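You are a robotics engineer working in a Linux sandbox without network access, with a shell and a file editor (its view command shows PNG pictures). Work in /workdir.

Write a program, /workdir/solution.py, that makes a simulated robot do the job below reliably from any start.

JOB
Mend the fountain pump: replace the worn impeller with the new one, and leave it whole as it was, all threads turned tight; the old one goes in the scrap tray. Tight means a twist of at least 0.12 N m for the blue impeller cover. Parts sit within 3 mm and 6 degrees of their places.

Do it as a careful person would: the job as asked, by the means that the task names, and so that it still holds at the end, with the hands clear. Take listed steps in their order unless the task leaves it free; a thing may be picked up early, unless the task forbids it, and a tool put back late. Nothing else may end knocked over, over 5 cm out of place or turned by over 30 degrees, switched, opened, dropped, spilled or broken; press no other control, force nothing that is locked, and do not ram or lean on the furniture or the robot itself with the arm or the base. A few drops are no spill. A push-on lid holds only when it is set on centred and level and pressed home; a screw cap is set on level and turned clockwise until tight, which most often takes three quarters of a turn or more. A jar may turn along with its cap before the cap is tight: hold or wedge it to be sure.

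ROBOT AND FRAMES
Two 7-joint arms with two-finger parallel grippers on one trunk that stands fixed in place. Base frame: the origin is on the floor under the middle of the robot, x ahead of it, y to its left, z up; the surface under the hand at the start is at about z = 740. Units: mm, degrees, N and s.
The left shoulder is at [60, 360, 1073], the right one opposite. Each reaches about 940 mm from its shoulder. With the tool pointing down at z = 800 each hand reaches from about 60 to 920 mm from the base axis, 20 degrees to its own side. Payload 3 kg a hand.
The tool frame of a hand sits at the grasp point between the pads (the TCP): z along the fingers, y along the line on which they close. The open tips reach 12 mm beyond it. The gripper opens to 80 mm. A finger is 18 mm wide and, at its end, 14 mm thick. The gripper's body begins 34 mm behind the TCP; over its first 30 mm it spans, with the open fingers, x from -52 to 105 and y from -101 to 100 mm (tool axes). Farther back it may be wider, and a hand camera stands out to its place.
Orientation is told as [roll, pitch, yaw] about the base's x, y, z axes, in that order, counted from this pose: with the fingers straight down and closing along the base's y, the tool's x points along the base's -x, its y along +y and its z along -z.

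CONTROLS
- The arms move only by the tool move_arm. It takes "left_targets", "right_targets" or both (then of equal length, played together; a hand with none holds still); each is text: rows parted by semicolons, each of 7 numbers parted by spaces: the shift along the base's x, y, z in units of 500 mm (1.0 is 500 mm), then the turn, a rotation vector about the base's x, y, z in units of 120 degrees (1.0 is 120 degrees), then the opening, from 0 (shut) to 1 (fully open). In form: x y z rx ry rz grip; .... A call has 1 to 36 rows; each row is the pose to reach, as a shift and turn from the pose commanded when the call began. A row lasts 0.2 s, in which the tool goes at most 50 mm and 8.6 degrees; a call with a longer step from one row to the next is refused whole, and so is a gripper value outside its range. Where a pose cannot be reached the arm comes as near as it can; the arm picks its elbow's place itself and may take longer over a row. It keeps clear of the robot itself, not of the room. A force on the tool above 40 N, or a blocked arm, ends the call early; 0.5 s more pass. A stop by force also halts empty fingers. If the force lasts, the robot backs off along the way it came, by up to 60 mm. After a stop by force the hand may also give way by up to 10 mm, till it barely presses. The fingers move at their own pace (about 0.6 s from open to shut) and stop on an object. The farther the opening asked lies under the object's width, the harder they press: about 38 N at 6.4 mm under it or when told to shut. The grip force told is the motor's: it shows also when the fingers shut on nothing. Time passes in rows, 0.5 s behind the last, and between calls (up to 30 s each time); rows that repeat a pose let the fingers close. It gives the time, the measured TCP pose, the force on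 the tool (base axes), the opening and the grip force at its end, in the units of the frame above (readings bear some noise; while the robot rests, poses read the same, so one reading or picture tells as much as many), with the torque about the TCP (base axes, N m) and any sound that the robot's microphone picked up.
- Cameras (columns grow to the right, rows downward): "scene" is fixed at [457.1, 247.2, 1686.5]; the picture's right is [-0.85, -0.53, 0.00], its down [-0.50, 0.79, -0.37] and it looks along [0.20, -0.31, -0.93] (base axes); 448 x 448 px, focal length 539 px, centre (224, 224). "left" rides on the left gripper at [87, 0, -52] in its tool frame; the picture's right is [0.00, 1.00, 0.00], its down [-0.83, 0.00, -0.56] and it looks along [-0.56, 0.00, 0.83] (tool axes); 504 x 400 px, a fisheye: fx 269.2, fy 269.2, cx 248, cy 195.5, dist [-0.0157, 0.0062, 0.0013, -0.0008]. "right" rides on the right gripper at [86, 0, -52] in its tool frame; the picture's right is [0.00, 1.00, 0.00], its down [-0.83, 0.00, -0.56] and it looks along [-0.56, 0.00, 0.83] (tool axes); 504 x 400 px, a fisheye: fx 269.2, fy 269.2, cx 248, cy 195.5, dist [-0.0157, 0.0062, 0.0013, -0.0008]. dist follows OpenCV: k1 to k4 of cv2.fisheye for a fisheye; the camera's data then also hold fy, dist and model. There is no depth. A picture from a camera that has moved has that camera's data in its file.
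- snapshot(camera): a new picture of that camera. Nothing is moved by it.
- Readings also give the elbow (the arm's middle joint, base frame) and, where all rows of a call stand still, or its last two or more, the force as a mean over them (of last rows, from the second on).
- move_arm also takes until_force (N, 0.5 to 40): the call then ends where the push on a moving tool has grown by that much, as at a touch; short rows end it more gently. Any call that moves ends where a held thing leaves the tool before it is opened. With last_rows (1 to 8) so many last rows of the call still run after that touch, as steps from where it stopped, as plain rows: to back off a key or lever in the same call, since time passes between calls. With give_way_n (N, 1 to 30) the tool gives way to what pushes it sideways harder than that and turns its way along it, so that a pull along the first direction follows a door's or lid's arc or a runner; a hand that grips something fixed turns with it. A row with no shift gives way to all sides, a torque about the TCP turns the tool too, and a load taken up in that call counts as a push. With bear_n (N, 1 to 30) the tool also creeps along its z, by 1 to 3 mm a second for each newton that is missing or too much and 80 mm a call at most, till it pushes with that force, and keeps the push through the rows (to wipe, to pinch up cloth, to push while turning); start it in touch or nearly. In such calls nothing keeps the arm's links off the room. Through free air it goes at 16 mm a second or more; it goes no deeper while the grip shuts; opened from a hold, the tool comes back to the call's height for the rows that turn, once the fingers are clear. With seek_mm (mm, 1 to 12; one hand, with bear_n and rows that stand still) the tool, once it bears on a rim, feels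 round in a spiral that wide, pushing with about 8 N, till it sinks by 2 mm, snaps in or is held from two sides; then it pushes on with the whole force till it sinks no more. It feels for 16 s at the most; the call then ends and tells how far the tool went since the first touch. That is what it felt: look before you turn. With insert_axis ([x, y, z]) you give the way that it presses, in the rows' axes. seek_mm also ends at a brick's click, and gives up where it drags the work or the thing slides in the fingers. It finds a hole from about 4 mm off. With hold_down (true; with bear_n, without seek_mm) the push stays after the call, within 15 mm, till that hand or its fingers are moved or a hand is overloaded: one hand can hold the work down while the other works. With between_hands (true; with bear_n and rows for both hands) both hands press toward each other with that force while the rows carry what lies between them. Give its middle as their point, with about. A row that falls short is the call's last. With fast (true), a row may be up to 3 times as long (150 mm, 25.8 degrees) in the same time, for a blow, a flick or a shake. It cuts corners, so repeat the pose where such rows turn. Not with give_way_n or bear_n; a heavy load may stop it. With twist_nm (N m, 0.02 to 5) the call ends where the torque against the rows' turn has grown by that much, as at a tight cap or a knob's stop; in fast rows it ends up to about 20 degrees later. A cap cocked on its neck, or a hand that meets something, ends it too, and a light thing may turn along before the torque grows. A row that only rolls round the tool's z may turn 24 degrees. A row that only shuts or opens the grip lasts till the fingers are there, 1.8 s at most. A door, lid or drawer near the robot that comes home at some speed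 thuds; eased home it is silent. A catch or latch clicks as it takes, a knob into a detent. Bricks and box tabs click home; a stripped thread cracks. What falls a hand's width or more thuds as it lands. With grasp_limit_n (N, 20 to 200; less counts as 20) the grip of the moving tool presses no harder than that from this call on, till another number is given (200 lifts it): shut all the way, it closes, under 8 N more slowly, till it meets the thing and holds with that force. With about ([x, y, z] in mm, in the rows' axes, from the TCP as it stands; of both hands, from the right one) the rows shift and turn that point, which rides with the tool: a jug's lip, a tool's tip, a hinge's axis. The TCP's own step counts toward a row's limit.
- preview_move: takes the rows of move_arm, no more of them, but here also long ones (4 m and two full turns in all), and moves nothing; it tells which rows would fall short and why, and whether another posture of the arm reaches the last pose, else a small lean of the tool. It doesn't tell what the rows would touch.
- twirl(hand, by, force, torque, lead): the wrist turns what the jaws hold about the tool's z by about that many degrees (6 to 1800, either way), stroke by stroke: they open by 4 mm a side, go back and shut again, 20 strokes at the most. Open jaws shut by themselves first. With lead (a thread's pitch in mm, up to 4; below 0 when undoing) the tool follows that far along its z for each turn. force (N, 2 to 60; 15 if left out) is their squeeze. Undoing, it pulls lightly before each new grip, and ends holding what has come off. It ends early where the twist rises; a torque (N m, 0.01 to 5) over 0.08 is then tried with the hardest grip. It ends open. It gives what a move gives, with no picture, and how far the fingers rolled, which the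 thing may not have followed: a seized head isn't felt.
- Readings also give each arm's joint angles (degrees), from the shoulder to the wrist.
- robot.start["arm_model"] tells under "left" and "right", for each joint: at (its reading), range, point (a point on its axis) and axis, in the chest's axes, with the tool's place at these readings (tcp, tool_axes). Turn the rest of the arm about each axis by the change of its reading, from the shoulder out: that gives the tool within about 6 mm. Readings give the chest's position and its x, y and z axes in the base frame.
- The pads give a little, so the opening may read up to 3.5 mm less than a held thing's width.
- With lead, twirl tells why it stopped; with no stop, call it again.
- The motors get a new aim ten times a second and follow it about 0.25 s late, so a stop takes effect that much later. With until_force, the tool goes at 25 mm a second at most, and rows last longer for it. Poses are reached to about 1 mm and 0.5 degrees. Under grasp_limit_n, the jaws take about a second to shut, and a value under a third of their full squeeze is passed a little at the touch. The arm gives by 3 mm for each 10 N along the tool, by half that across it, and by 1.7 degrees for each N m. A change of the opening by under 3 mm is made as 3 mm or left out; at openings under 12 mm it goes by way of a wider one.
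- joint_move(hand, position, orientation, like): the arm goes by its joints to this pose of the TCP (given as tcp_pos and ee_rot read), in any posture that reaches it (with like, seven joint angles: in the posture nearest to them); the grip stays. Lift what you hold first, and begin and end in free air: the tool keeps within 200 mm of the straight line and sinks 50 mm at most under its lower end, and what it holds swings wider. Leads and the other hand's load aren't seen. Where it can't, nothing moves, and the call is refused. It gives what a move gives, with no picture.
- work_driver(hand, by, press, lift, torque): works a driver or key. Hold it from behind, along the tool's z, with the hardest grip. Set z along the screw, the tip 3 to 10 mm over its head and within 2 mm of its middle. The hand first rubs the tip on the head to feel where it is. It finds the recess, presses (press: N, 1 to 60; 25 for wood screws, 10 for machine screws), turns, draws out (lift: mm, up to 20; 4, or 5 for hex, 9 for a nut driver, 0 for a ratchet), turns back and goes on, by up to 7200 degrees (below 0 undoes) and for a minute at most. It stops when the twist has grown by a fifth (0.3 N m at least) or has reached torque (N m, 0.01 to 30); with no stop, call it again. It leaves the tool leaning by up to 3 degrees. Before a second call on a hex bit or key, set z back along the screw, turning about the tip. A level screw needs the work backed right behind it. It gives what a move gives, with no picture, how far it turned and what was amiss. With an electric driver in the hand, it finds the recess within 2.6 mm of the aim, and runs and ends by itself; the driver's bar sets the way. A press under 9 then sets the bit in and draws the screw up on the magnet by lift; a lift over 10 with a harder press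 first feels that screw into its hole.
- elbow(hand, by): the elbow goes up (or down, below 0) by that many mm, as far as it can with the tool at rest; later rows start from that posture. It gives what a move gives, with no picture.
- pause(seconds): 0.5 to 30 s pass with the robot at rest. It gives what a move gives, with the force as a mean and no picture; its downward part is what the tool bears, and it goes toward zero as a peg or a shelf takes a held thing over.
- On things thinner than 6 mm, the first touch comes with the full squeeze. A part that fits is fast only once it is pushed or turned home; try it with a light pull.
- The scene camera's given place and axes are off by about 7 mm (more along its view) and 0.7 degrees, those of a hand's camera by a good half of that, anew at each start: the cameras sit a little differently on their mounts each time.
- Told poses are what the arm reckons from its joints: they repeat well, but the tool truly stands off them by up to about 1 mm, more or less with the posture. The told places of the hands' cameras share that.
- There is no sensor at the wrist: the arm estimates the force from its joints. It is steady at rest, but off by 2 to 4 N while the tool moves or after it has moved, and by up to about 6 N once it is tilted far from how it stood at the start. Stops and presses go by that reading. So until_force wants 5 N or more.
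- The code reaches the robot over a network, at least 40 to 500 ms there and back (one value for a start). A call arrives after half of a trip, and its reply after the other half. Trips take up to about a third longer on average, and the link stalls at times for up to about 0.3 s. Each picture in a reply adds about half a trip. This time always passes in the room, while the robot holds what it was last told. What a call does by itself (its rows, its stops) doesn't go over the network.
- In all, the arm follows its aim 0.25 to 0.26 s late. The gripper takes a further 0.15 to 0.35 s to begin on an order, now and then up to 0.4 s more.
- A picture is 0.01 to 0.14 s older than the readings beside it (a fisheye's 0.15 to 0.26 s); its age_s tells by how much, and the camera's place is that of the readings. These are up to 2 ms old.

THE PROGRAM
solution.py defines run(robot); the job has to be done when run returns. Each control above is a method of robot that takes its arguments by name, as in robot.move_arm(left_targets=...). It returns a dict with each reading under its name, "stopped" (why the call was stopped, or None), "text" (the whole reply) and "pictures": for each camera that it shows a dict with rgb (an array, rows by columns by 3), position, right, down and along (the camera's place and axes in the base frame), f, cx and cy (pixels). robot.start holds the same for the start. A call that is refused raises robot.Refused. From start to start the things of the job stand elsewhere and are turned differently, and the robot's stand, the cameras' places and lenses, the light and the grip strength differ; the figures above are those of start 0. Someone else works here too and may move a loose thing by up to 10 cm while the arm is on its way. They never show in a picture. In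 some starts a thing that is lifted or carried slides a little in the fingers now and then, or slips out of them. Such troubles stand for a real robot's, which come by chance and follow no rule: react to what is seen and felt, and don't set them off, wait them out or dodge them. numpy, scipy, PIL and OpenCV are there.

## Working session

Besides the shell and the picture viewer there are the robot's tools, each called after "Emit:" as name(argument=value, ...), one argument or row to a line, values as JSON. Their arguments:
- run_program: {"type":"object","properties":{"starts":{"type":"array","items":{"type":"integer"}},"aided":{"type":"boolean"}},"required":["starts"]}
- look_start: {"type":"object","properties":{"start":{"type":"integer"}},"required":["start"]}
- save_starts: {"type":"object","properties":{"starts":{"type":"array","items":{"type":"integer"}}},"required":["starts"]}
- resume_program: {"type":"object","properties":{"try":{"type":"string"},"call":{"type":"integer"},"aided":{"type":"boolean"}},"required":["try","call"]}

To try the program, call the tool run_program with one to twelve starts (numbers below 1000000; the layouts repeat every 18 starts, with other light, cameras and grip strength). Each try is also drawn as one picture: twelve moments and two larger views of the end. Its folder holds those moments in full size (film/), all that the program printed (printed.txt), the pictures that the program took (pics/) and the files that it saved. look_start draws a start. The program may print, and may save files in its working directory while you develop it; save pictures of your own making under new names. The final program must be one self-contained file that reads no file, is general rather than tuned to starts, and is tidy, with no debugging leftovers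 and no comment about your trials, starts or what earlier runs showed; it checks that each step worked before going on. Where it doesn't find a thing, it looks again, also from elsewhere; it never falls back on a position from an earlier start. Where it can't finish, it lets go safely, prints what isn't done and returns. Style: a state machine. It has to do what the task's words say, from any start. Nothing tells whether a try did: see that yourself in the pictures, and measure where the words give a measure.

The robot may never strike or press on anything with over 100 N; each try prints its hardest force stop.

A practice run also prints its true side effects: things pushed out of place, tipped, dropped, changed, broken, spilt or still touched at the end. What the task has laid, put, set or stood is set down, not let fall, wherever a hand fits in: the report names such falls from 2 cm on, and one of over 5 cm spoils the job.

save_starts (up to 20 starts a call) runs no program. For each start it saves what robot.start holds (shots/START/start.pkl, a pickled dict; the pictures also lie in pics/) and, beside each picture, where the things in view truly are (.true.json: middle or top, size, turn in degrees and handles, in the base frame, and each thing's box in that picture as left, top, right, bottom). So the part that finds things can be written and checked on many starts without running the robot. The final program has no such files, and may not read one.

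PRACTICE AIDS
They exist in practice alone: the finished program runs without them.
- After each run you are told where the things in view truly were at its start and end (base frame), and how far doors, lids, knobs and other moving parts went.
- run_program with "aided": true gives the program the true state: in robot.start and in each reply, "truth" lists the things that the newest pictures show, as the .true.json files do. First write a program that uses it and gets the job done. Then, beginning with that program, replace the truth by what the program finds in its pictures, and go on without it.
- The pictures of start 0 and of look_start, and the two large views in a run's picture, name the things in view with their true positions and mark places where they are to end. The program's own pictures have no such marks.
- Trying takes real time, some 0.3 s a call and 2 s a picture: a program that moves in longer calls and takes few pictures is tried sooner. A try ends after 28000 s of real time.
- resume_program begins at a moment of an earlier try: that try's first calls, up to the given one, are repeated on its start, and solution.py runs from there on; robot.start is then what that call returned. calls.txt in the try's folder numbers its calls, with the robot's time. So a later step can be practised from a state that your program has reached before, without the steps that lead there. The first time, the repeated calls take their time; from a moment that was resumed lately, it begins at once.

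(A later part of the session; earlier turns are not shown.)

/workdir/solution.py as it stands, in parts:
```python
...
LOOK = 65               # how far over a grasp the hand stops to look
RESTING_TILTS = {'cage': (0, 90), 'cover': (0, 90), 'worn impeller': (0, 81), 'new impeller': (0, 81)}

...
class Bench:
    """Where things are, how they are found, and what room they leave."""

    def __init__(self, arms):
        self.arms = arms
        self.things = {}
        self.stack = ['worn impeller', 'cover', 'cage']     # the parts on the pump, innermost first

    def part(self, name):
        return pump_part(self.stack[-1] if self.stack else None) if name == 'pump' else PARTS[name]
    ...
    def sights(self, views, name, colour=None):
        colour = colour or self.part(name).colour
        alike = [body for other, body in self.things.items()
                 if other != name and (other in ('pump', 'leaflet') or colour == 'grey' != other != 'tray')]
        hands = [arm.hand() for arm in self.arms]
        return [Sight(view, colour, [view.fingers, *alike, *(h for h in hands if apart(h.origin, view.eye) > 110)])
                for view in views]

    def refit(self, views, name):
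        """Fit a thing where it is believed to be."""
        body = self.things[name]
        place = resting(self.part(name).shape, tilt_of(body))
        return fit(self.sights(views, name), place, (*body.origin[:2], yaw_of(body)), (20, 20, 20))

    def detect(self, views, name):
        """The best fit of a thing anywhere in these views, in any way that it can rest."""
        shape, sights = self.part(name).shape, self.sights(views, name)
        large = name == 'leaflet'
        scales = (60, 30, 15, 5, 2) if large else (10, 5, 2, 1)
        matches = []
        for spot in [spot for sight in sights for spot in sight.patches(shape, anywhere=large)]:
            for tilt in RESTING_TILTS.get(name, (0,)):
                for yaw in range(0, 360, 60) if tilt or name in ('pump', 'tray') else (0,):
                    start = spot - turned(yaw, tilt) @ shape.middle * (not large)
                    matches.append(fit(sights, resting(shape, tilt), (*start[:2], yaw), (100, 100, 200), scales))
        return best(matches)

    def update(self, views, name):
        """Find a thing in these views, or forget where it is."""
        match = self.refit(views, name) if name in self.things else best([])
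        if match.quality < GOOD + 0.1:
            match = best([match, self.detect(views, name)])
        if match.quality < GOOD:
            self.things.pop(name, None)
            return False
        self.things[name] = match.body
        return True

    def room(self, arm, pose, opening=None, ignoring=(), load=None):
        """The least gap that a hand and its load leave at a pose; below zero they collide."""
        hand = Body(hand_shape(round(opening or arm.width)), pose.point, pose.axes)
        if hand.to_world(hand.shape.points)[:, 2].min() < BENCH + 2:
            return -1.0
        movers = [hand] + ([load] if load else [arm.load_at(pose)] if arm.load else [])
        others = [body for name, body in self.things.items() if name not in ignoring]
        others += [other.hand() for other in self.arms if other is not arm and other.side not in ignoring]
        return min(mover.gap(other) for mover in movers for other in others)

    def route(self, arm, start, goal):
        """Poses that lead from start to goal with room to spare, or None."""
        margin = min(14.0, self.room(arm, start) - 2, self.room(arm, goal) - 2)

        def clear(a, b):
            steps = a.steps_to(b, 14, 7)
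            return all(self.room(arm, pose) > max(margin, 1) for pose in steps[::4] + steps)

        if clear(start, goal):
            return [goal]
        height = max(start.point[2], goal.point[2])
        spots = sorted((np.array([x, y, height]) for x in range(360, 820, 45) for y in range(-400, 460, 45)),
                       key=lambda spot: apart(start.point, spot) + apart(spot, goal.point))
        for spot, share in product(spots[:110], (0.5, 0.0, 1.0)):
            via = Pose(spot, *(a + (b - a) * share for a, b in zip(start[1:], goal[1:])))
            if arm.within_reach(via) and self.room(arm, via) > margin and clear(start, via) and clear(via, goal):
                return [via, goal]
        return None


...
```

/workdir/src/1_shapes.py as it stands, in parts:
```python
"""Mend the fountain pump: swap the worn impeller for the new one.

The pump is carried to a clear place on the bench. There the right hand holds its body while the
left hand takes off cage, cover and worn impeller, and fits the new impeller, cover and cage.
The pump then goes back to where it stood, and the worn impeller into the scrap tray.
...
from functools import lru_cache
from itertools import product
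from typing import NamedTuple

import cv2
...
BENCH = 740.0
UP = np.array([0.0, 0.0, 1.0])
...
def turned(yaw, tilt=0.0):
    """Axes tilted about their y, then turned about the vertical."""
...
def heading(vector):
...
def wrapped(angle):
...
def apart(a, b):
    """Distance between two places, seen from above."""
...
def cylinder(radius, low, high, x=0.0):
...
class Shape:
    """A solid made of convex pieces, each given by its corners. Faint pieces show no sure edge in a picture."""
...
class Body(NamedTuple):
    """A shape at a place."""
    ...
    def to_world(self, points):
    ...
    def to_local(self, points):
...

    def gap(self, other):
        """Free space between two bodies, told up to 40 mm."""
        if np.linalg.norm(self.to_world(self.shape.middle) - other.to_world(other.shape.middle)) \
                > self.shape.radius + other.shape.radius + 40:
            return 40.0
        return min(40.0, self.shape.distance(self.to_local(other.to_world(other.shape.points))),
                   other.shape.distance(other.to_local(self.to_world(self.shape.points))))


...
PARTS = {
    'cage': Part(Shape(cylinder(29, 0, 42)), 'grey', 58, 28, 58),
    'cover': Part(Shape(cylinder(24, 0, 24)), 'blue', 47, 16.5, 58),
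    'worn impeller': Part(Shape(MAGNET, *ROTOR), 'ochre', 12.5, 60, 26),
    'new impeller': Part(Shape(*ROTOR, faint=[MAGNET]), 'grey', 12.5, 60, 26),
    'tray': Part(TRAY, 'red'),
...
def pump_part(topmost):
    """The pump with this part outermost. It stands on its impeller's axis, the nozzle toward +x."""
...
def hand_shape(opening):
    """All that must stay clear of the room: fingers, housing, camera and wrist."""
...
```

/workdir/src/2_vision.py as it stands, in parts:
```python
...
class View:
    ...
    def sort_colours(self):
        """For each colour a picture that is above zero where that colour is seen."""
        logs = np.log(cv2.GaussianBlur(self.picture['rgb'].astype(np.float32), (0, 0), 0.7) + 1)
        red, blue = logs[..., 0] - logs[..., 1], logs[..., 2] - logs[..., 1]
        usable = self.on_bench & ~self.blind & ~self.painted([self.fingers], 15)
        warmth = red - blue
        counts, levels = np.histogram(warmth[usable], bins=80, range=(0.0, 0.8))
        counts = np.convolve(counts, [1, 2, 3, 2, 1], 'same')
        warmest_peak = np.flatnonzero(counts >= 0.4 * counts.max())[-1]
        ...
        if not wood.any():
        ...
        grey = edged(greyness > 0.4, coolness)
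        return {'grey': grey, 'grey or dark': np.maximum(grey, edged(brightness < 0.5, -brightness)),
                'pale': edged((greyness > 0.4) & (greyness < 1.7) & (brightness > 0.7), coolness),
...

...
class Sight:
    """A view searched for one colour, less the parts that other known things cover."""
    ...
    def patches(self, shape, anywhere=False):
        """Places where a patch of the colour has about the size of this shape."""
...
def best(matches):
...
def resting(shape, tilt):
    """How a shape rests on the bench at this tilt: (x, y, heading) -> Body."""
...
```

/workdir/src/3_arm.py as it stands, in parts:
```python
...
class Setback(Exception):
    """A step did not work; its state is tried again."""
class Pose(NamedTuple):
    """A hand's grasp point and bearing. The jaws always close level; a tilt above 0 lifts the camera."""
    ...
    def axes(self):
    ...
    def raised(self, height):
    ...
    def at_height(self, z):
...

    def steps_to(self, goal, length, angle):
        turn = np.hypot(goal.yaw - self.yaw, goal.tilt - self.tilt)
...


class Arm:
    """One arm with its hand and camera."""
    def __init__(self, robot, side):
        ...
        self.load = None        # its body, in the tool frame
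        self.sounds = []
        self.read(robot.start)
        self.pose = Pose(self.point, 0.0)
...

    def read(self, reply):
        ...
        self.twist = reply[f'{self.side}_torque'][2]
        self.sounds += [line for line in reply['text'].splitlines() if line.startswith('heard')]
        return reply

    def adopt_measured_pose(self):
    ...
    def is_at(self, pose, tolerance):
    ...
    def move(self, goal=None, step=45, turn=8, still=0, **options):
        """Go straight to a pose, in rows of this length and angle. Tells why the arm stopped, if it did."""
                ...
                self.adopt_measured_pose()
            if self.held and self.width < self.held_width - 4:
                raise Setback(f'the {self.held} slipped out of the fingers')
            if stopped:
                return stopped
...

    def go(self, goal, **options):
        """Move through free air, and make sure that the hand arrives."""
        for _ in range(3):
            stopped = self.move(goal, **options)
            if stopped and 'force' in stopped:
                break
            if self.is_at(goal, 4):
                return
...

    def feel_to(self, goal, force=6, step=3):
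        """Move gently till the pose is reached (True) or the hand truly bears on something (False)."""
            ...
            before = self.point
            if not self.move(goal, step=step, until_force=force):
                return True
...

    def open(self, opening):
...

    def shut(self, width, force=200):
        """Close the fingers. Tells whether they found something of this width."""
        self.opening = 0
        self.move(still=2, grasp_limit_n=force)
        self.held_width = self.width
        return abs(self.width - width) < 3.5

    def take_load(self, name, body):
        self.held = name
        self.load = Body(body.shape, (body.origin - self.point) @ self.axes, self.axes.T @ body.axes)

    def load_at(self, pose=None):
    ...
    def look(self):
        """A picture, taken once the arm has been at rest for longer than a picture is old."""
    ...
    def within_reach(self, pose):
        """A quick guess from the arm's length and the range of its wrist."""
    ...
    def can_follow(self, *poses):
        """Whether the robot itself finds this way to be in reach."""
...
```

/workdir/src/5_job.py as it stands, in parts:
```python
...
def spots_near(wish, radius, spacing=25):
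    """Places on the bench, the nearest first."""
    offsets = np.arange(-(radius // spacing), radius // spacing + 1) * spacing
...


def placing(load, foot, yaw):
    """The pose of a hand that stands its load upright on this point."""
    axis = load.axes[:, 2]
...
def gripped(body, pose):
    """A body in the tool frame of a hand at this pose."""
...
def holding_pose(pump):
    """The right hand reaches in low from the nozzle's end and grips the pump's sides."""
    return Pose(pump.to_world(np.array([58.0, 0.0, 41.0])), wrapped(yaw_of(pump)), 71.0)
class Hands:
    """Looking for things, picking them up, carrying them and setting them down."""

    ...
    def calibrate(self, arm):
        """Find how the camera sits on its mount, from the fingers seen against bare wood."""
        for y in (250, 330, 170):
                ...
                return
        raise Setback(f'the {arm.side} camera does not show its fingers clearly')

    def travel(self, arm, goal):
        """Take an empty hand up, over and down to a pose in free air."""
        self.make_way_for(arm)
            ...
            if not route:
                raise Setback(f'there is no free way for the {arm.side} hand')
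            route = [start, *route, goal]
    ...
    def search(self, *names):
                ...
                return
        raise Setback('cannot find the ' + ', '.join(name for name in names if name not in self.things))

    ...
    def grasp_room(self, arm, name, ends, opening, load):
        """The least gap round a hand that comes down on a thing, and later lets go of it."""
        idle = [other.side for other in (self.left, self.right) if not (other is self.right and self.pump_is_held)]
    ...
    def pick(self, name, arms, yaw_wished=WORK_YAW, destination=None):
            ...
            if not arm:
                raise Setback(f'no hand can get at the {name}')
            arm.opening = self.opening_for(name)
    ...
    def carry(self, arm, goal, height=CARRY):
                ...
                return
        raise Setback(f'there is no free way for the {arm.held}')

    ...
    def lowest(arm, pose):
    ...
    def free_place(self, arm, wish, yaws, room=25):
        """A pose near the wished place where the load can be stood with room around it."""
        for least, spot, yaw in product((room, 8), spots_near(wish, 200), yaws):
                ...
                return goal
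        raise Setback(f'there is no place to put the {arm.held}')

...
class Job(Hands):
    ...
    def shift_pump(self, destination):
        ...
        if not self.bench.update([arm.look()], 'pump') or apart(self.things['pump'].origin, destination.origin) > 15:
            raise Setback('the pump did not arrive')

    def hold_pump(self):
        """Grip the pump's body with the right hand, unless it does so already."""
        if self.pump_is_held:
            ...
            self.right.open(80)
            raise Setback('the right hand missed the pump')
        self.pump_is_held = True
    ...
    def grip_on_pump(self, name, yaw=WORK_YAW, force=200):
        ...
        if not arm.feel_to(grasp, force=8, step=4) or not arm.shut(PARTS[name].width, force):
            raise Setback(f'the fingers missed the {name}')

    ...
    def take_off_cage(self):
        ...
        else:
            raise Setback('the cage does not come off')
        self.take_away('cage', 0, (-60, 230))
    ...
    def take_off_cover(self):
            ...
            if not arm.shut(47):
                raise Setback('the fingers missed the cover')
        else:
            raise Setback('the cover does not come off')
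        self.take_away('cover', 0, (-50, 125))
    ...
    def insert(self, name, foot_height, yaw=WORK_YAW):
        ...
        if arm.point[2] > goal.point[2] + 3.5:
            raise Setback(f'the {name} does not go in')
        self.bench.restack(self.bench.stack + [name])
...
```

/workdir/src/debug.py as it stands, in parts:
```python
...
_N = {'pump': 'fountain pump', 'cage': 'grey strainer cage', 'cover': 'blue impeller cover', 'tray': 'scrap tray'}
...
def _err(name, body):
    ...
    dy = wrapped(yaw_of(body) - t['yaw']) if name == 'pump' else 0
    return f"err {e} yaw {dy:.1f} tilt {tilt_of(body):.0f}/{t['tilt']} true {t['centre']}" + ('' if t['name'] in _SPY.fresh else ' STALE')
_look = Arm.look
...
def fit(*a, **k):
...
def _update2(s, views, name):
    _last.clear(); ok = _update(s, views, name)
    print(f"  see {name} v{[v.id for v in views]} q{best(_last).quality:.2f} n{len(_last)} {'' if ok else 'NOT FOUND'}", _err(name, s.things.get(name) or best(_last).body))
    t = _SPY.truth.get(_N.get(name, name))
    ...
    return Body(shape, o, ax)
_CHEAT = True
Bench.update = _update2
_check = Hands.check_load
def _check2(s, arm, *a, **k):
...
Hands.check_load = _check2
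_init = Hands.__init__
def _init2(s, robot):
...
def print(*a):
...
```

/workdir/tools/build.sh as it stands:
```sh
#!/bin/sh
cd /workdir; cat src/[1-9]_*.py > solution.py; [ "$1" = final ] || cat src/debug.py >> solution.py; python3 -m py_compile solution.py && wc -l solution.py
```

View /workdir/view/v.png

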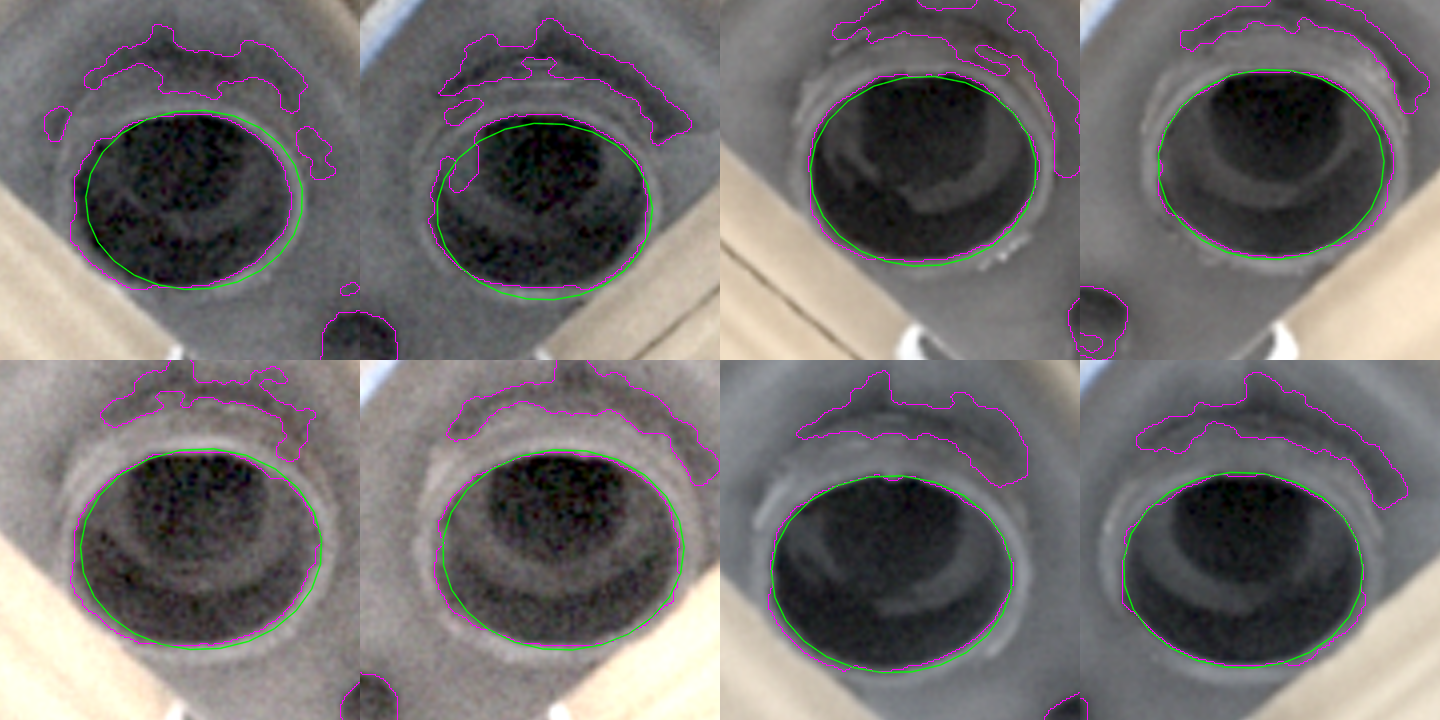

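```bash
cd /workdir
cat > src/4_bench.py <<'E'


# ---------------------------------------------------------------- what is on the bench

GOOD = 0.45             # least quality of a match that is believed
RESTING_TILTS = {'cage': (0, 90), 'cover': (0, 90), 'worn impeller': (0, 81), 'new impeller': (0, 81)}
STEM = Shape(cylinder(6.3, 78, 92), faint=[cylinder(15, 60, 72), cylinder(6.3, 70, 80)])
TOP_MARKS = {           # what shows of each part when it is outermost on the pump; None is the empty well
    'cage': (Shape(cylinder(29, 96, 100), faint=[cylinder(29, 58, 97)]), 'pale'),
    'cover': (Shape(cylinder(24, 58, 82)), 'blue'),
    'worn impeller': (STEM, 'ochre'),
    'new impeller': (STEM, 'pale'),
    None: (Shape(cylinder(16.7, 71.9, 72)), 'black'),
}


def tilt_of(body):
    return np.degrees(np.arccos(np.clip(body.axes[2, 2], -1, 1)))


def yaw_of(body):
    return heading(body.axes[:, 1]) - 90


class Bench:
    """Where things are, how they are found, and what room they leave."""

    def __init__(self, arms):
        self.arms = arms
        self.things = {}                                    # the bodies that stand or lie about, by name
        self.stack = ['worn impeller', 'cover', 'cage']     # the parts on the pump, innermost first

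    @property
    def top(self):
        return self.stack[-1] if self.stack else None

    def part(self, name):
        return pump_part(self.top) if name == 'pump' else PARTS[name]

    def restack(self, stack):
        self.stack = stack
        self.things['pump'] = self.things['pump']._replace(shape=self.part('pump').shape)

    def missing(self):
        known = [*self.things, *self.stack, *(arm.held for arm in self.arms)]
        return [name for name in ('leaflet', 'pump', *PARTS) if name not in known and not known.append(name)]

    def sights(self, views, name, colour=None):
        """The views, with all else covered that has this thing's colour."""
        colour = colour or self.part(name).colour
        alike = [body for other, body in self.things.items()
                 if other != name and (other == 'leaflet' or (colour == 'grey' and self.part(other).colour in ('grey', 'blue')))]
        hands = [arm.hand() for arm in self.arms if colour in ('grey', 'pale')]
        return [Sight(view, colour, [view.fingers, *alike, *(h for h in hands if apart(h.origin, view.eye) > 110)])
                for view in views]

    def track(self, views, name):
        """Fit a thing where it is believed to be."""
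        body = self.things[name]
        place = resting(self.part(name).shape, tilt_of(body))
        return fit(self.sights(views, name), place, (*body.origin[:2], yaw_of(body)), (20, 20, 20))

    def detect(self, views, name):
        """The best fit of a thing anywhere in these views, in any way that it can rest."""
        shape, sights = self.part(name).shape, self.sights(views, name)
        large = name == 'leaflet'
        scales = (60, 30, 15, 5, 2) if large else (10, 5, 2, 1)
        spots = [spot for sight in sights for spot in sight.patches(shape, anywhere=large)]
        matches = []
        for spot, tilt in product(spots, RESTING_TILTS.get(name, (0,))):
            for yaw in range(0, 360, 60) if tilt or name in ('pump', 'tray') else (0,):
                start = spot - turned(yaw, tilt) @ shape.middle * (not large)
                match = fit(sights, resting(shape, tilt), (*start[:2], yaw), (100, 100, 200), scales)
                matches.append(match._replace(agreement=match.agreement - 0.08 * (tilt > 0)))
        return best(matches)

    def update(self, views, name):
        """Find a thing in these views, or forget where it is."""
        match = self.track(views, name) if name in self.things else best([])
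        if match.quality < GOOD + 0.15:
            found = self.detect(views, name)
            if found.quality > max(GOOD, match.quality + 0.1):
                match = found
        if match.agreement < GOOD - 0.1:
            self.things.pop(name, None)
            return False
        self.things[name] = match.body
        return True

    def find_top(self, views):
        """Which part is outermost on the pump, and where it would have the pump's foot."""
        for name, (shape, colour) in TOP_MARKS.items():
            sights = self.sights(views, 'pump', colour)
            match = fit(sights, lambda foot: Body(shape, foot, np.eye(3)), self.things['pump'].origin, (8, 8, 4))
            if match.quality > 0.58:
                return name, match.values
        raise Setback('cannot make out the top of the pump')

    def room(self, arm, pose, opening=None, ignoring=(), load=None):
        """The least gap that a hand and its load leave at a pose; below zero they collide."""
        hand = Body(hand_shape(round(opening or arm.width)), pose.point, pose.axes)
        if hand.to_world(hand.shape.points)[:, 2].min() < BENCH + 2:
            return -1.0
        movers = [hand] + ([load] if load else [arm.load_at(pose)] if arm.load else [])
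        others = [body for name, body in self.things.items() if name not in ignoring]
        others += [other.hand() for other in self.arms if other is not arm and other.side not in ignoring]
        return min((mover.gap(other) for mover in movers for other in others), default=40.0)

    def route(self, arm, start, goal):
        """Poses that lead from start to goal with room to spare, or None."""
        margin = max(1.0, min(14.0, self.room(arm, start) - 2, self.room(arm, goal) - 2))

        def clear(a, b):
            steps = a.steps_to(b, 14, 7)
            return all(self.room(arm, pose) > margin for pose in steps[::4] + steps)

        if clear(start, goal):
            return [goal]
        height = max(start.point[2], goal.point[2])
        spots = sorted((np.array([x, y, height]) for x in range(360, 820, 45) for y in range(-400, 460, 45)),
                       key=lambda spot: apart(start.point, spot) + apart(spot, goal.point))
        for spot, share in product(spots[:110], (0.5, 0.0, 1.0)):
            via = Pose(spot, *(a + (b - a) * share for a, b in zip(start[1:], goal[1:])))
            if arm.within_reach(via) and self.room(arm, via) > margin and clear(start, via) and clear(via, goal):
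                return [via, goal]
        return None
E
python3 - <<'E'
p='/workdir/src/4_bench.py'; s=open(p).read()
s=s.replace("""        return [name for name in ('leaflet', 'pump', *PARTS) if name not in known and not known.append(name)]""","""        return [name for name in THINGS if name not in known]""")
s=s.replace("RESTING_TILTS =","THINGS = 'leaflet', 'pump', 'tray', 'cover', 'cage', 'worn impeller', 'new impeller'\nRESTING_TILTS =",1)
s=s.replace("""        alike = [body for other, body in self.things.items()
                 if other != name and (other == 'leaflet' or (colour == 'grey' and self.part(other).colour in ('grey', 'blue')))]
""","""        greyish = ('pump', 'cover', 'cage', 'new impeller') if colour == 'grey' else ()
        alike = [body for other, body in self.things.items() if other != name and other in ('leaflet', *greyish)]
""")
open(p,'w').write(s)

p='/workdir/src/3_arm.py'; s=open(p).read()
s=s.replace("""        self.sounds = []
""","""        self.gripped_width = 0.0
        self.sounds = ''
""")
s=s.replace("""        self.sounds += [line for line in reply['text'].splitlines() if line.startswith('heard')]
        return reply
""","""        self.sounds += ''.join(line for line in reply['text'].splitlines() if line.startswith('heard'))
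        return reply

    def heard(self, sound):
        \"\"\"Whether this sound came since the last time that this was asked.\"\"\"
        sounds, self.sounds = self.sounds, ''
        return sound in sounds
""")
s=s.replace("""            if self.held and self.width < self.held_width - 4:
                raise Setback(f'the {self.held} slipped out of the fingers')
""","""            if self.held and self.width < self.gripped_width - 4:
                name, self.held, self.load = self.held, None, None
                raise Setback(f'the {name} slipped out of the fingers')
""")
s=s.replace("self.held_width = self.width","self.gripped_width = self.width")
s=s.replace("""            stopped = self.move(goal, **options)
            if stopped and 'force' in stopped:
                break
""","""            force = self.force
            if self.move(goal, **options) or np.linalg.norm(self.force - force) > 15:
                break
""")
s=s.replace("def feel_to(self, goal, force=6, step=3):","def feel_to(self, goal, force=6, step=2):")
s=s.replace("""    def shut(self, width, force=200):""","""    def shut(self, width):""").replace("self.move(still=2, grasp_limit_n=force)","self.move(still=2)")
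s=s.replace("""    def take_load(self, name, body):
        self.held = name
        self.load = Body(body.shape, (body.origin - self.point) @ self.axes, self.axes.T @ body.axes)
""","""    def take_load(self, name, body):
        self.held, self.load = name, body.seen_from(self)
""")
open(p,'w').write(s)

p='/workdir/src/1_shapes.py'; s=open(p).read()
s=s.replace('''    def gap(self, other):''','''    def seen_from(self, hand):
        """This body in the tool frame of a hand."""
        return Body(self.shape, (self.origin - hand.point) @ hand.axes, hand.axes.T @ self.axes)

    def gap(self, other):''')
open(p,'w').write(s)
E
cat > src/5_hands.py <<'E'


# ---------------------------------------------------------------- handling

TRAVEL = BENCH + 160    # height at which an empty hand clears all but the leaflet
LOOK = 65               # how far over a grasp the hand stops to look
CARRY = 14              # how high a thing is carried over the bench
PARKING_YAWS = -50, -20, -90, 0, 45, 90, -135, 135, 180, -180


def spots_near(wish, radius, spacing=25):
    """Places on the bench, the nearest first."""
    offsets = np.arange(-(radius // spacing), radius // spacing + 1) * spacing
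    spots = [np.array([wish[0] + dx, wish[1] + dy, BENCH]) for dx, dy in product(offsets, offsets)]
    return sorted((spot for spot in spots if spot[0] > 385 and abs(spot[1]) < 450 and apart(spot, wish) <= radius),
                  key=lambda spot: apart(spot, wish))


def upright_tilt(load):
    """The tilt of a hand at which its load stands upright."""
    return wrapped(180 - np.degrees(np.arctan2(load.axes[0, 2], load.axes[2, 2])))


def placing(load, foot, yaw):
    """The pose of a hand that stands its load upright on this point."""
    pose = Pose(foot, yaw, upright_tilt(load))
    return pose._replace(point=foot - pose.axes @ load.origin)


def standing(body):
    return Body(body.shape, np.array([*body.origin[:2], BENCH]), turned(yaw_of(body)))


class Hands:
    """Looking for things, picking them up, carrying them and setting them down."""

    def __init__(self, robot):
        self.arms = self.left, self.right = Arm(robot, 'left'), Arm(robot, 'right')
        self.bench = Bench(self.arms)
        self.things = self.bench.things
        self.pump_is_held = False

    # Moving empty hands

    def travel(self, arm, goal):
        """Take an empty hand up, over and down to a pose in free air."""
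        self.make_way_for(arm)
        start = arm.pose.at_least(TRAVEL)
        route = self.bench.route(arm, start, goal.at_least(TRAVEL))
        if not route:
            raise Setback(f'there is no free way for the {arm.side} hand')
        arm.follow([start, *route, goal])

    def make_way_for(self, arm):
        if arm is self.right:
            self.release_pump()
            self.withdraw(self.left)
        elif not self.pump_is_held:
            self.withdraw(self.right)

    def withdraw(self, arm):
        if apart(arm.point, arm.rest.point) > 60 or arm.point[2] < TRAVEL:
            start = arm.pose.at_least(TRAVEL)
            arm.follow([start, *(self.bench.route(arm, start, arm.rest) or [arm.rest])])

    def release_pump(self):
        if self.pump_is_held:
            self.pump_is_held = False
            self.right.open(80)
            self.right.go(self.right.pose.raised(LOOK))

    # Looking

    def calibrate(self, arm):
        """Find how the camera sits on its mount, from the fingers seen against bare wood."""
        for y in (280, 360, 200):
            arm.go(Pose(np.array([440.0, y * arm.sign, TRAVEL + 60]), 0.0, 35.0))
            view = arm.look()
            sight, fingers = Sight(view, 'grey or dark'), view.fingers
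            match = best(fit([sight], lambda error: fingers._replace(origin=fingers.to_world(-error)), guess, 8)
                         for guess in product((-6, 6), (0,), (-6, 6)))
            if match.quality > GOOD:
                arm.mount_error = arm.mount_error + match.values
                return
        raise Setback(f'the {arm.side} camera does not show its fingers clearly')

    def outlooks(self, near):
        """Hands and poses to look from: first round a place, if one is given, then all over the bench."""
        if near is not None:
            for yaw in (-50, 50, -130, 130):
                pose = Pose(np.array([*near[:2], BENCH + 200]) - turned(yaw) @ (30, 0, 0), yaw, 5.0)
                yield from [(arm, pose) for arm in self.arms if arm.within_reach(pose)][:1]
        for x, y, yaw, tilt in ((560, 130, 0, -15), (700, 260, -25, 0), (450, 200, 0, 20),
                                (620, -20, -60, 0), (520, 60, -150, 0), (560, 300, 60, 0)):
            for arm in self.arms:
                yield arm, Pose(np.array([x, y * arm.sign, BENCH + 290]), yaw * arm.sign, tilt)

    def search(self, near=None):
        """Look from one place after another till all things are found."""
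        views = []
        for arm, pose in self.outlooks(near):
            if not self.bench.missing():
                return
            if self.bench.room(arm, pose, 80, ['left', 'right']) > 10:
                self.release_pump()
                arm.opening = 80
                self.travel(arm, pose)
                views.append(arm.look())
                for name in self.bench.missing() if len(views) > 1 else ():
                    self.bench.update(views[-2:], name)
        if self.bench.missing():
            raise Setback('cannot find the ' + ', '.join(self.bench.missing()))

    # Picking up

    def opening_for(self, name):
        return min(80, self.bench.part(name).width + 34)

    def grasp_at(self, name, yaw, tilt):
        """The pose that grips a thing; a slanting hand stays a little short, so its tips clear what is below."""
        body, part = self.things[name], self.bench.part(name)
        pose = Pose(body.to_world(part.grip * UP), yaw, tilt)
        return pose._replace(point=pose.point - 4 * (pose.axes[:, 2] + body.axes[:, 2]))

    def grasp_options(self, name, arms, straight, destination):
        """The grasps in reach, also at the destination if there is one, each with a cost that favours upright ones."""
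        body = self.things[name]
        if tilt_of(body) < 45:
            bearings = product(range(-210, 211, 15), (0,) if straight else range(-30, 31, 10))
        else:
            yaws = wrapped(yaw_of(body)) + np.array([-360, -180, 0, 180, 360])
            bearings = product(yaws, () if straight else range(-25, 66, 5))
        for (yaw, tilt), arm in product(bearings, arms):
            ends = [self.grasp_at(name, yaw, tilt)]
            load = body.seen_from(ends[0])
            if destination:
                ends.append(placing(load, destination.origin, yaw + wrapped(yaw_of(destination) - yaw_of(body))))
            if all(arm.within_reach(end) for end in ends) and -40 < upright_tilt(load) < 72:
                awkward = abs(ends[-1].yaw + 60 * (arm is self.left)) / 15
                yield abs(tilt) + abs(upright_tilt(load)) + awkward + 25 * arms.index(arm), arm, ends, load

    def grasp_room(self, arm, name, ends, load):
        """The least gap round a hand that comes down on a thing, and later lets go of it."""
        opening = self.opening_for(name)
        idle = ['left'] if self.pump_is_held else ['left', 'right']
        room = min(self.bench.room(arm, end.raised(height), opening, [name, *idle])
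                   for end in ends for height in (0, 25, LOOK))
        return min(room, 2 * Body(hand_shape(round(opening)), np.zeros(3), np.eye(3)).gap(load))

    def choose_grasp(self, name, arms, straight=False, destination=None):
        """The arm and pose that grip a thing best, or None."""
        ranked = []
        for cost, arm, ends, load in sorted(self.grasp_options(name, arms, straight, destination), key=first):
            if len(ranked) > 5 and cost > ranked[5][0]:
                break
            room = self.grasp_room(arm, name, ends, load)
            if room > 2:
                ranked = sorted(ranked + [(cost + 3 * max(0, 16 - room), arm, ends)], key=first)
        for _, arm, ends in ranked:
            self.make_way_for(arm)
            if arm.can_follow(arm.pose.at_least(TRAVEL), ends[0].at_least(TRAVEL), *ends):
                return arm, ends[0]
        return None

    def pick(self, name, arms, straight=False, destination=None):
        """Grip a loose thing, looking at it on the way down, and lift it. Returns the arm that holds it."""
        choice = self.choose_grasp(name, arms, straight, destination)
        if not choice and self.pump_is_held and not straight:
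            self.release_pump()
            choice = self.choose_grasp(name, arms, straight, destination)
        if not choice:
            raise Setback(f'no hand can get at the {name}')
        (arm, grasp), part = choice, self.bench.part(name)
        arm.opening = self.opening_for(name)
        self.travel(arm, grasp.raised(LOOK))
        for height in (22, 0):
            self.confirm(arm, name)
            grasp = self.grasp_at(name, grasp.yaw, grasp.tilt)
            arm.follow([grasp.at_height(arm.pose.point[2])], step=5)
            if not arm.feel_to(grasp.raised(height), force=8, step=4):
                raise Setback(f'the fingers met something on the way to the {name}')
        body = self.things.pop(name)
        if not arm.shut(part.width):
            raise Setback(f'the fingers missed the {name}')
        centring = arm.axes[:, 1] * (arm.axes[:, 1] @ (arm.point - body.to_world(part.grip * UP)))
        arm.take_load(name, body._replace(origin=body.origin + centring))
        arm.go(arm.pose.raised(CARRY), step=8)
        return arm

    def confirm(self, arm, name):
        """Look at a thing from close by, and make sure that it still rests as it was believed to."""
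        before = self.things[name]
        if not self.bench.update([arm.look()], name):
            raise Setback(f'the {name} is no longer in its place')
        after = self.things[name]
        same_way = after.axes[:, 2] @ before.axes[:, 2] > 0.97 and (name != 'pump' or after.axes[:, 0] @ before.axes[:, 0] > 0.98)
        if apart(after.origin, before.origin) > 15 or not same_way:
            raise Setback(f'the {name} has moved')

    # Carrying and setting down

    def slide_in_hand(self, arm):
        """How far the load has shifted between the fingers since it was gripped."""
        load = arm.load_at()
        sights = self.bench.sights([arm.look()], arm.held)
        match = best(fit(sights, lambda shift: load._replace(origin=load.origin + arm.axes[:, ::2] @ shift), guess, 5)
                     for guess in ((0, 0), (0, 6)))
        return np.linalg.norm(match.values) if match.agreement > GOOD - 0.1 else np.inf

    def carry(self, arm, goal):
        """Take the load low over the bench to its goal: round what is in the way, or else over it."""
        for lift in (CARRY, 50, 80, 115):
            ends = [pose.raised(BENCH + lift - arm.load_at(pose).lowest()) for pose in (arm.pose, goal)]
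            if abs(goal.tilt - arm.pose.tilt) > 12:
                ends = [pose.at_least(BENCH + 80) for pose in ends]
            route = self.bench.route(arm, *ends)
            if route and self.bench.room(arm, ends[0]) > min(1, self.bench.room(arm, arm.pose) - 1):
                wary = {'until_force': 10} if arm.held == 'pump' else {}
                arm.follow([ends[0], *route], step=25, turn=7, **wary)
                return
        raise Setback(f'there is no free way for the {arm.held}')

    def set_down(self, arm, goal):
        """Lower the load till it bears, let go, lift the hand off it and see where it stands."""
        name = arm.held
        if arm.point[2] > goal.point[2] + 30:
            arm.go(goal.raised(25), step=20)
        arm.feel_to(goal.raised(-4))
        self.things[name] = standing(arm.load_at())
        arm.open(self.bench.part(name).width + 22)
        arm.go(arm.pose.raised(LOOK), step=20)
        self.confirm(arm, name)

    def free_place(self, arm, wish):
        """A pose near the wished place where the load can be stood with room around it."""
        for least, spot, yaw in product((25, 8), spots_near(wish, 200), PARKING_YAWS):
            goal = placing(arm.load, spot, yaw)
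            if (arm.within_reach(goal) and self.bench.room(arm, goal, min(80, arm.width + 34)) > least
                    and arm.can_follow(goal.raised(30), goal)):
                return goal
        raise Setback(f'there is no place to put the {arm.held}')

    def park(self, arm, wish):
        goal = self.free_place(arm, wish)
        self.carry(arm, goal)
        self.set_down(arm, goal)

    def make_ready(self, name, arm, wish):
        """See to it that a part stands where this arm can grip it straight from above."""
        for _ in range(3):
            if self.choose_grasp(name, [arm], straight=True):
                return
            self.park(self.pick(name, list(self.arms)), wish)
        raise Setback(f'the {name} is still out of reach')
E
cat > src/6_job.py <<'E'


# ---------------------------------------------------------------- the job

WORK_PLACE = 480, 40    # where both hands get at the pump best
WORK_YAW = -90.0        # there the nozzle points at the right hand
PARKING = {'cage': (-60, 230, 0), 'cover': (-50, 125, 0), 'worn impeller': (60, 190, 0), 'new impeller': (50, 115, 0)}
CLEARANCE = {'cage': 104, 'cover': 104, 'worn impeller': 86, 'new impeller': 86}   # of a foot that passes the pump
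STROKE = 46             # how far to either side the left wrist may roll beside the right hand
THREAD = 4.5            # how far the cover's thread runs
STROKE_LEAD = 3 * 2 * STROKE / 360
TIGHTENING_TWIST = 0.45  # the 0.12 N m asked for, and room for the noise of the arm's torque reading
MOST_SETBACKS = 8       # in one state


def holding_pose(pump):
    """The right hand reaches in low from the nozzle's end and grips the pump's sides."""
    return Pose(pump.to_world(np.array([58.0, 0.0, 41.0])), wrapped(yaw_of(pump)), 71.0)


class Job(Hands):
    """The states of the repair. Each checks its own work, may be entered again, and returns the next one."""

    def __init__(self, robot):
        super().__init__(robot)
        self.home = None        # where the pump stood

    # Steps that the states share

    def shift_pump(self, destination):
        """Carry the pump by its top to a place, unless it stands there."""
        for _ in range(3):
            pump = self.things['pump']
            turn = wrapped(yaw_of(destination) - yaw_of(pump))
            if apart(pump.origin, destination.origin) < 12 and abs(turn) < 7:
                return
            arm = self.pick('pump', list(self.arms), destination=destination)
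            self.home = self.home or self.things.get('pump') or standing(arm.load_at())
            goal = placing(arm.load, destination.origin, arm.pose.yaw + wrapped(yaw_of(destination) - yaw_of(arm.load_at())))
            self.carry(arm, goal)
            self.set_down(arm, goal)
        raise Setback('the pump did not arrive')

    def free_stand(self, wish, yaw, room):
        """The place nearest to the wished one where the pump can stand, and be held, with room around it."""
        for spot in spots_near(wish, 150):
            pump = Body(self.bench.part('pump').shape, spot, turned(yaw))
            if self.bench.room(self.right, holding_pose(pump), 80, ['pump', 'left'], pump) > room:
                return pump
        raise Setback('there is no room for the pump')

    def hold_pump(self):
        """Grip the pump's body with the right hand, unless it does so already."""
        arm = self.right
        if self.pump_is_held:
            return
        arm.opening = 80
        self.travel(arm, holding_pose(self.things['pump']).raised(LOOK))
        self.confirm(arm, 'pump')
        hold = holding_pose(self.things['pump'])
        arm.follow([hold.raised(LOOK)], step=5)
        if not arm.feel_to(hold, force=9, step=4) or not arm.shut(58):
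            raise Setback('the right hand missed the pump')
        self.pump_is_held = True

    def inspect(self):
        """Hold the pump and look at it from two sides. Tells how far the part on top is over its seat."""
        self.hold_pump()
        arm, pump = self.left, self.things['pump']
        poses = [Pose(pump.origin + (TRAVEL - BENCH) * UP, WORK_YAW + side) for side in (40, -40)]
        arm.opening = 80
        views = []
        for pose in poses:
            self.travel(arm, pose)
            views.append(arm.look())
        top, foot = self.bench.find_top(views)
        if top != self.bench.top:
            raise Setback(f'the pump has the {top or "well"} on top, not the {self.bench.top or "well"}')
        self.things['pump'] = pump._replace(origin=np.array([*foot[:2], BENCH]))
        return foot[2] - BENCH

    def on_pump(self, name, yaw=WORK_YAW):
        """The grasp of a part that is home in the pump."""
        return Pose(self.things['pump'].origin + (PARTS[name].seat + PARTS[name].grip) * UP, yaw)

    def grip_on_pump(self, name, yaw=WORK_YAW, height=0.0):
        arm, grasp = self.left, self.on_pump(name, yaw).raised(height)
        arm.opening = min(80, PARTS[name].width + 22)
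        arm.follow([grasp.at_height(arm.pose.point[2]), grasp.raised(30)])
        if not arm.feel_to(grasp, force=8, step=4) or not arm.shut(PARTS[name].width):
            raise Setback(f'the fingers missed the {name}')

    def regrip_cover(self, yaw, height):
        """Open the fingers, roll back, and grip the cover again."""
        arm = self.left
        arm.open(58)
        arm.go(self.on_pump('cover', yaw).raised(height))
        if not arm.shut(PARTS['cover'].width):
            raise Setback('the fingers missed the cover')

    def take_away(self, name):
        """The part in the left hand has come free: lift it off the pump and stand it on the bench."""
        arm = self.left
        arm.take_load(name, Body(PARTS[name].shape, arm.point - PARTS[name].grip * UP, turned(arm.pose.yaw)))
        self.bench.restack(self.bench.stack[:-1])
        self.leave_pump()
        self.park(arm, self.things['pump'].origin + PARKING[name])

    def leave_pump(self):
        """Take the load of the left hand up, out past the end of the pump, and down again."""
        arm = self.left
        over = arm.pose.raised(max(0, BENCH + CLEARANCE[arm.held] - arm.load_at().lowest()))
        arm.follow([over], step=12)
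        arm.go(over._replace(point=np.array([*self.things['pump'].origin[:2] + (0, 90), over.point[2]])), step=25)

    def bring_to_pump(self, name, yaw=WORK_YAW):
        """Fetch a part with the left hand and hold it over the pump's axis."""
        arm = self.left
        self.make_ready(name, arm, self.things['pump'].origin + PARKING[name])
        self.inspect()
        self.pick(name, [arm], straight=True)
        pump = self.things['pump']
        if apart(arm.point, pump.origin) > 150:
            self.carry(arm, self.free_place(arm, pump.origin + (20, 110, 0)))
        above = placing(arm.load, pump.origin + CLEARANCE[name] * UP, yaw)
        arm.go(arm.pose.at_height(above.point[2]), step=25)
        if self.slide_in_hand(arm) > 3.5:
            raise Setback(f'the {name} has slid in the fingers')
        arm.go(above, step=25, still=1)
        arm.adopt_measured_pose()
        arm.go(above, still=1)

    def insert(self, name, play):
        """Lower the part in the left hand to within this play of its seat, feeling for the way in if it catches."""
        arm = self.left
        seated = placing(arm.load, self.things['pump'].origin + PARTS[name].seat * UP, arm.pose.yaw)
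        if arm.feel_to(seated.raised(play + 2)):
            arm.feel_to(seated.raised(-3), step=1)
        else:
            arm.move(still=1, bear_n=8, seek_mm=6, insert_axis=[0, 0, -1])
        if arm.point[2] > seated.point[2] + play + 2:
            raise Setback(f'the {name} does not go in')

    def leave_in_pump(self, name):
        """Let go of a part that is in the pump."""
        arm = self.left
        if name not in self.bench.stack:
            self.bench.restack(self.bench.stack + [name])
        arm.open(PARTS[name].width + 22)
        arm.go(arm.pose.raised(LOOK), step=20)

    def lies_in_tray(self, name):
        body = self.things[name]
        middle = self.things['tray'].to_local(body.to_world(body.shape.middle))
        return abs(middle[0]) < 60 and abs(middle[1]) < 45

    # The states

    def survey(self):
        for arm in self.arms:
            self.calibrate(arm)
        self.search()
        return self.bring_pump

    def bring_pump(self):
        self.shift_pump(self.free_stand(WORK_PLACE, WORK_YAW, 20))
        return self.take_off_cage

    def take_off_cage(self):
        arm = self.left
        if 'cage' in self.bench.stack:
            self.inspect()
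            self.grip_on_pump('cage')
            for _ in range(16):
                arm.move(arm.pose.raised(2), step=1)
                if arm.point[2] > self.on_pump('cage').point[2] + 6 and arm.force[2] > -6:
                    break
            else:
                raise Setback('the cage does not come off')
            self.take_away('cage')
        if self.pump_is_held:
            self.right.open(66)     # the pull has tipped the pump a little: let it settle on its feet
            self.right.shut(58)
        return self.take_off_cover

    def take_off_cover(self):
        arm = self.left
        if 'cover' in self.bench.stack:
            height = max(0.0, self.inspect())
            self.grip_on_pump('cover', WORK_YAW - STROKE, height)
            for _ in range(14):
                height = min(THREAD, height + STROKE_LEAD)
                arm.move(self.on_pump('cover', WORK_YAW + STROKE).raised(height), turn=16)
                if height > THREAD - 0.3 and arm.feel_to(arm.pose.raised(14), force=7):
                    break
                self.regrip_cover(WORK_YAW - STROKE, height)
            else:
                raise Setback('the cover does not come off')
            self.take_away('cover')
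        return self.take_out_worn

    def take_out_worn(self):
        if 'worn impeller' in self.bench.stack:
            self.inspect()
            self.grip_on_pump('worn impeller')
            self.take_away('worn impeller')
        return self.put_in_new

    def put_in_new(self):
        if 'new impeller' not in self.bench.stack:
            self.bring_to_pump('new impeller')
            self.insert('new impeller', 2)
            self.leave_in_pump('new impeller')
        if self.inspect() > 3:
            raise Setback('the new impeller stands too high')
        return self.put_on_cover

    def put_on_cover(self):
        if 'cover' not in self.bench.stack:
            self.bring_to_pump('cover')
            self.insert('cover', THREAD + 2)
            self.leave_in_pump('cover')
        return self.tighten_cover

    def tighten_cover(self):
        arm = self.left
        height = np.clip(self.inspect(), 0, THREAD)
        self.grip_on_pump('cover', WORK_YAW + STROKE, height)
        stalls = 0
        for _ in range(16):
            height = max(0.0, height - STROKE_LEAD)
            stopped = arm.move(self.on_pump('cover', WORK_YAW - STROKE).raised(height), turn=5, twist_nm=TIGHTENING_TWIST)
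            stalls = stalls + 1 if stopped and arm.pose.yaw > WORK_YAW + STROKE - 30 else 0
            if stalls == 2:
                break
            self.regrip_cover(WORK_YAW + STROKE, height)
        else:
            raise Setback('the cover does not get tight')
        self.leave_in_pump('cover')
        if self.inspect() > 2:
            raise Setback('the cover is stuck above its seat')
        return self.put_on_cage

    def put_on_cage(self):
        arm = self.left
        if 'cage' not in self.bench.stack:
            self.bring_to_pump('cage')
            arm.heard('snap')
            self.insert('cage', 4)
            for force in (15, 23, 31, None):
                if arm.heard('snap'):
                    break
                if force is None:
                    raise Setback('the cage does not snap on')
                arm.move(still=7, bear_n=force)
            self.leave_in_pump('cage')
        if self.inspect() > 2.5:
            raise Setback('the cage stands too high')
        return self.scrap_worn

    def scrap_worn(self):
        name, arm = 'worn impeller', self.right
        self.release_pump()
        if not self.lies_in_tray(name):
            self.make_ready(name, arm, self.things['pump'].origin + (130, 0, 0))
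            self.pick(name, [arm], straight=True)
            tray = self.things['tray']
            self.carry(arm, self.free_place(arm, tray.origin + (-110, 0, 0)))
            goal = placing(arm.load, tray.origin + 4 * UP, 0.0)
            arm.follow([arm.pose.at_height(goal.point[2] + 44), goal.raised(44)], step=25)
            self.set_down(arm, goal)
            if not self.lies_in_tray(name):
                raise Setback('the worn impeller is not in the tray')
        return self.return_pump

    def return_pump(self):
        self.shift_pump(self.home or self.things['pump'])
        return None

    def recover(self):
        """After a setback: put down what is still held, lift the hands and find what has gone astray."""
        near = self.free_hands()
        self.search(near)

    def free_hands(self):
        """Leave both hands empty and clear of the work. Tells where a hand was at work."""
        near = None
        for arm in self.arms:
            if (arm is self.right and self.pump_is_held) or arm.point[2] > TRAVEL + 30:
                continue
            near = arm.point
            if arm.held == 'pump':
                self.set_down(arm, placing(arm.load, standing(arm.load_at()).origin, arm.pose.yaw))
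            elif arm.held:
                if apart(arm.point, self.things['pump'].origin) < 80:
                    self.leave_pump()
                self.park(arm, arm.point)
            else:
                if arm.width > 4:
                    arm.open(arm.width + 22)
                arm.follow([arm.pose.at_least(TRAVEL)], step=20)
        return near


def run(robot):
    job = Job(robot)
    state, setbacks, upset = job.survey, 0, False
    while state and setbacks < MOST_SETBACKS:
        try:
            if upset:
                job.recover()
                upset = False
            state, setbacks = state(), 0
        except (Setback, robot.Refused) as trouble:
            print(f'{state.__name__}: {trouble}')
            setbacks, upset = setbacks + 1, True
    if state:
        print('Not done from:', state.__name__)
        job.free_hands()
    job.release_pump()
    for arm in job.arms:
        job.withdraw(arm)
E
git -C /workdir status >/dev/null 2>&1 || (git init -q . && printf 'runs\nshots\nview\npics\nstart0\n__pycache__\n' > .gitignore); mv src/5_job.py /tmp/old_job.py
python3 - <<'E'
p='/workdir/src/3_arm.py'; s=open(p).read()
s=s.replace('''    def steps_to(''','''    def at_least(self, z):
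        return self.at_height(max(z, self.point[2]))

    def steps_to(''')
s=s.replace('''    def feel_to(''','''    def follow(self, poses, **options):
        for pose in poses:
            if not self.is_at(pose, 1.3) or abs(pose.yaw - self.pose.yaw) > 5:
                self.go(pose, **options)

    def feel_to(''')
open(p,'w').write(s)
p='/workdir/src/1_shapes.py'; s=open(p).read()
s=s.replace('''    def seen_from(''','''    def lowest(self):
        return self.to_world(self.shape.points)[:, 2].min()

    def seen_from(''')
s=s.replace("from itertools import product\n","from itertools import product\nfrom operator import itemgetter\n")
open(p,'w').write(s)
p='/workdir/src/5_hands.py'; s=open(p).read()
s=s.replace("key=first","key=itemgetter(0)")
open(p,'w').write(s)
p='/workdir/src/debug.py'; s=open(p).read()
s=s.replace("_CHEAT = True","_CHEAT = False")
a=s.index("_check = Hands.check_load"); b=s.index("_init = Hands.__init__")
s=s[:a]+'''_slide = Hands.slide_in_hand
def _slide2(s, arm):
    _last.clear(); r = _slide(s, arm); m = best(_last)
    print(f"  load {arm.held} v{len(_LOG)-1} a{m.agreement:.2f} s{m.in_view:.2f} d{m.values} model", _err(arm.held, arm.load_at()))
    return r
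Hands.slide_in_hand = _slide2
_top = Bench.find_top
def _top2(s, views):
    _last.clear()
    try: r = _top(s, views)
    finally: print('  top', [v.id for v in views], [round(float(m.quality), 2) for m in _last], _last[-1].values, 'true', (_SPY.fresh.get(_N.get(s.top, s.top)) or {}).get('centre'))
    return r
Bench.find_top = _top2
def _announce(name):
    f = getattr(Job, name)
    def g(s): print('==', name); return f(s)
    g.__name__ = name; setattr(Job, name, g)
for _n in 'survey bring_pump take_off_cage take_off_cover take_out_worn put_in_new put_on_cover tighten_cover put_on_cage scrap_worn return_pump recover'.split(): _announce(_n)
'''+s[b:]
s=s.replace("""q{best(_last).quality:.2f} n{len(_last)}""","""q{_last[0].quality if _last else 0:.2f}/{best(_last).quality:.2f} n{len(_last)}""")
s=s.replace("return f\"err {e} yaw {dy:.1f} tilt {tilt_of(body):.0f}/{t['tilt']} true","return f\"err {e} yaw {dy:.0f} tilt {tilt_of(body):.0f}/{t['tilt']} true")
open(p,'w').write(s)
E
tools/build.sh; git add -A >/dev/null; git commit -qm "re-entrant states"
```

```text
1342 solution.py
bash: git: command not found
bash: git: command not found
bash: git: command not found
```

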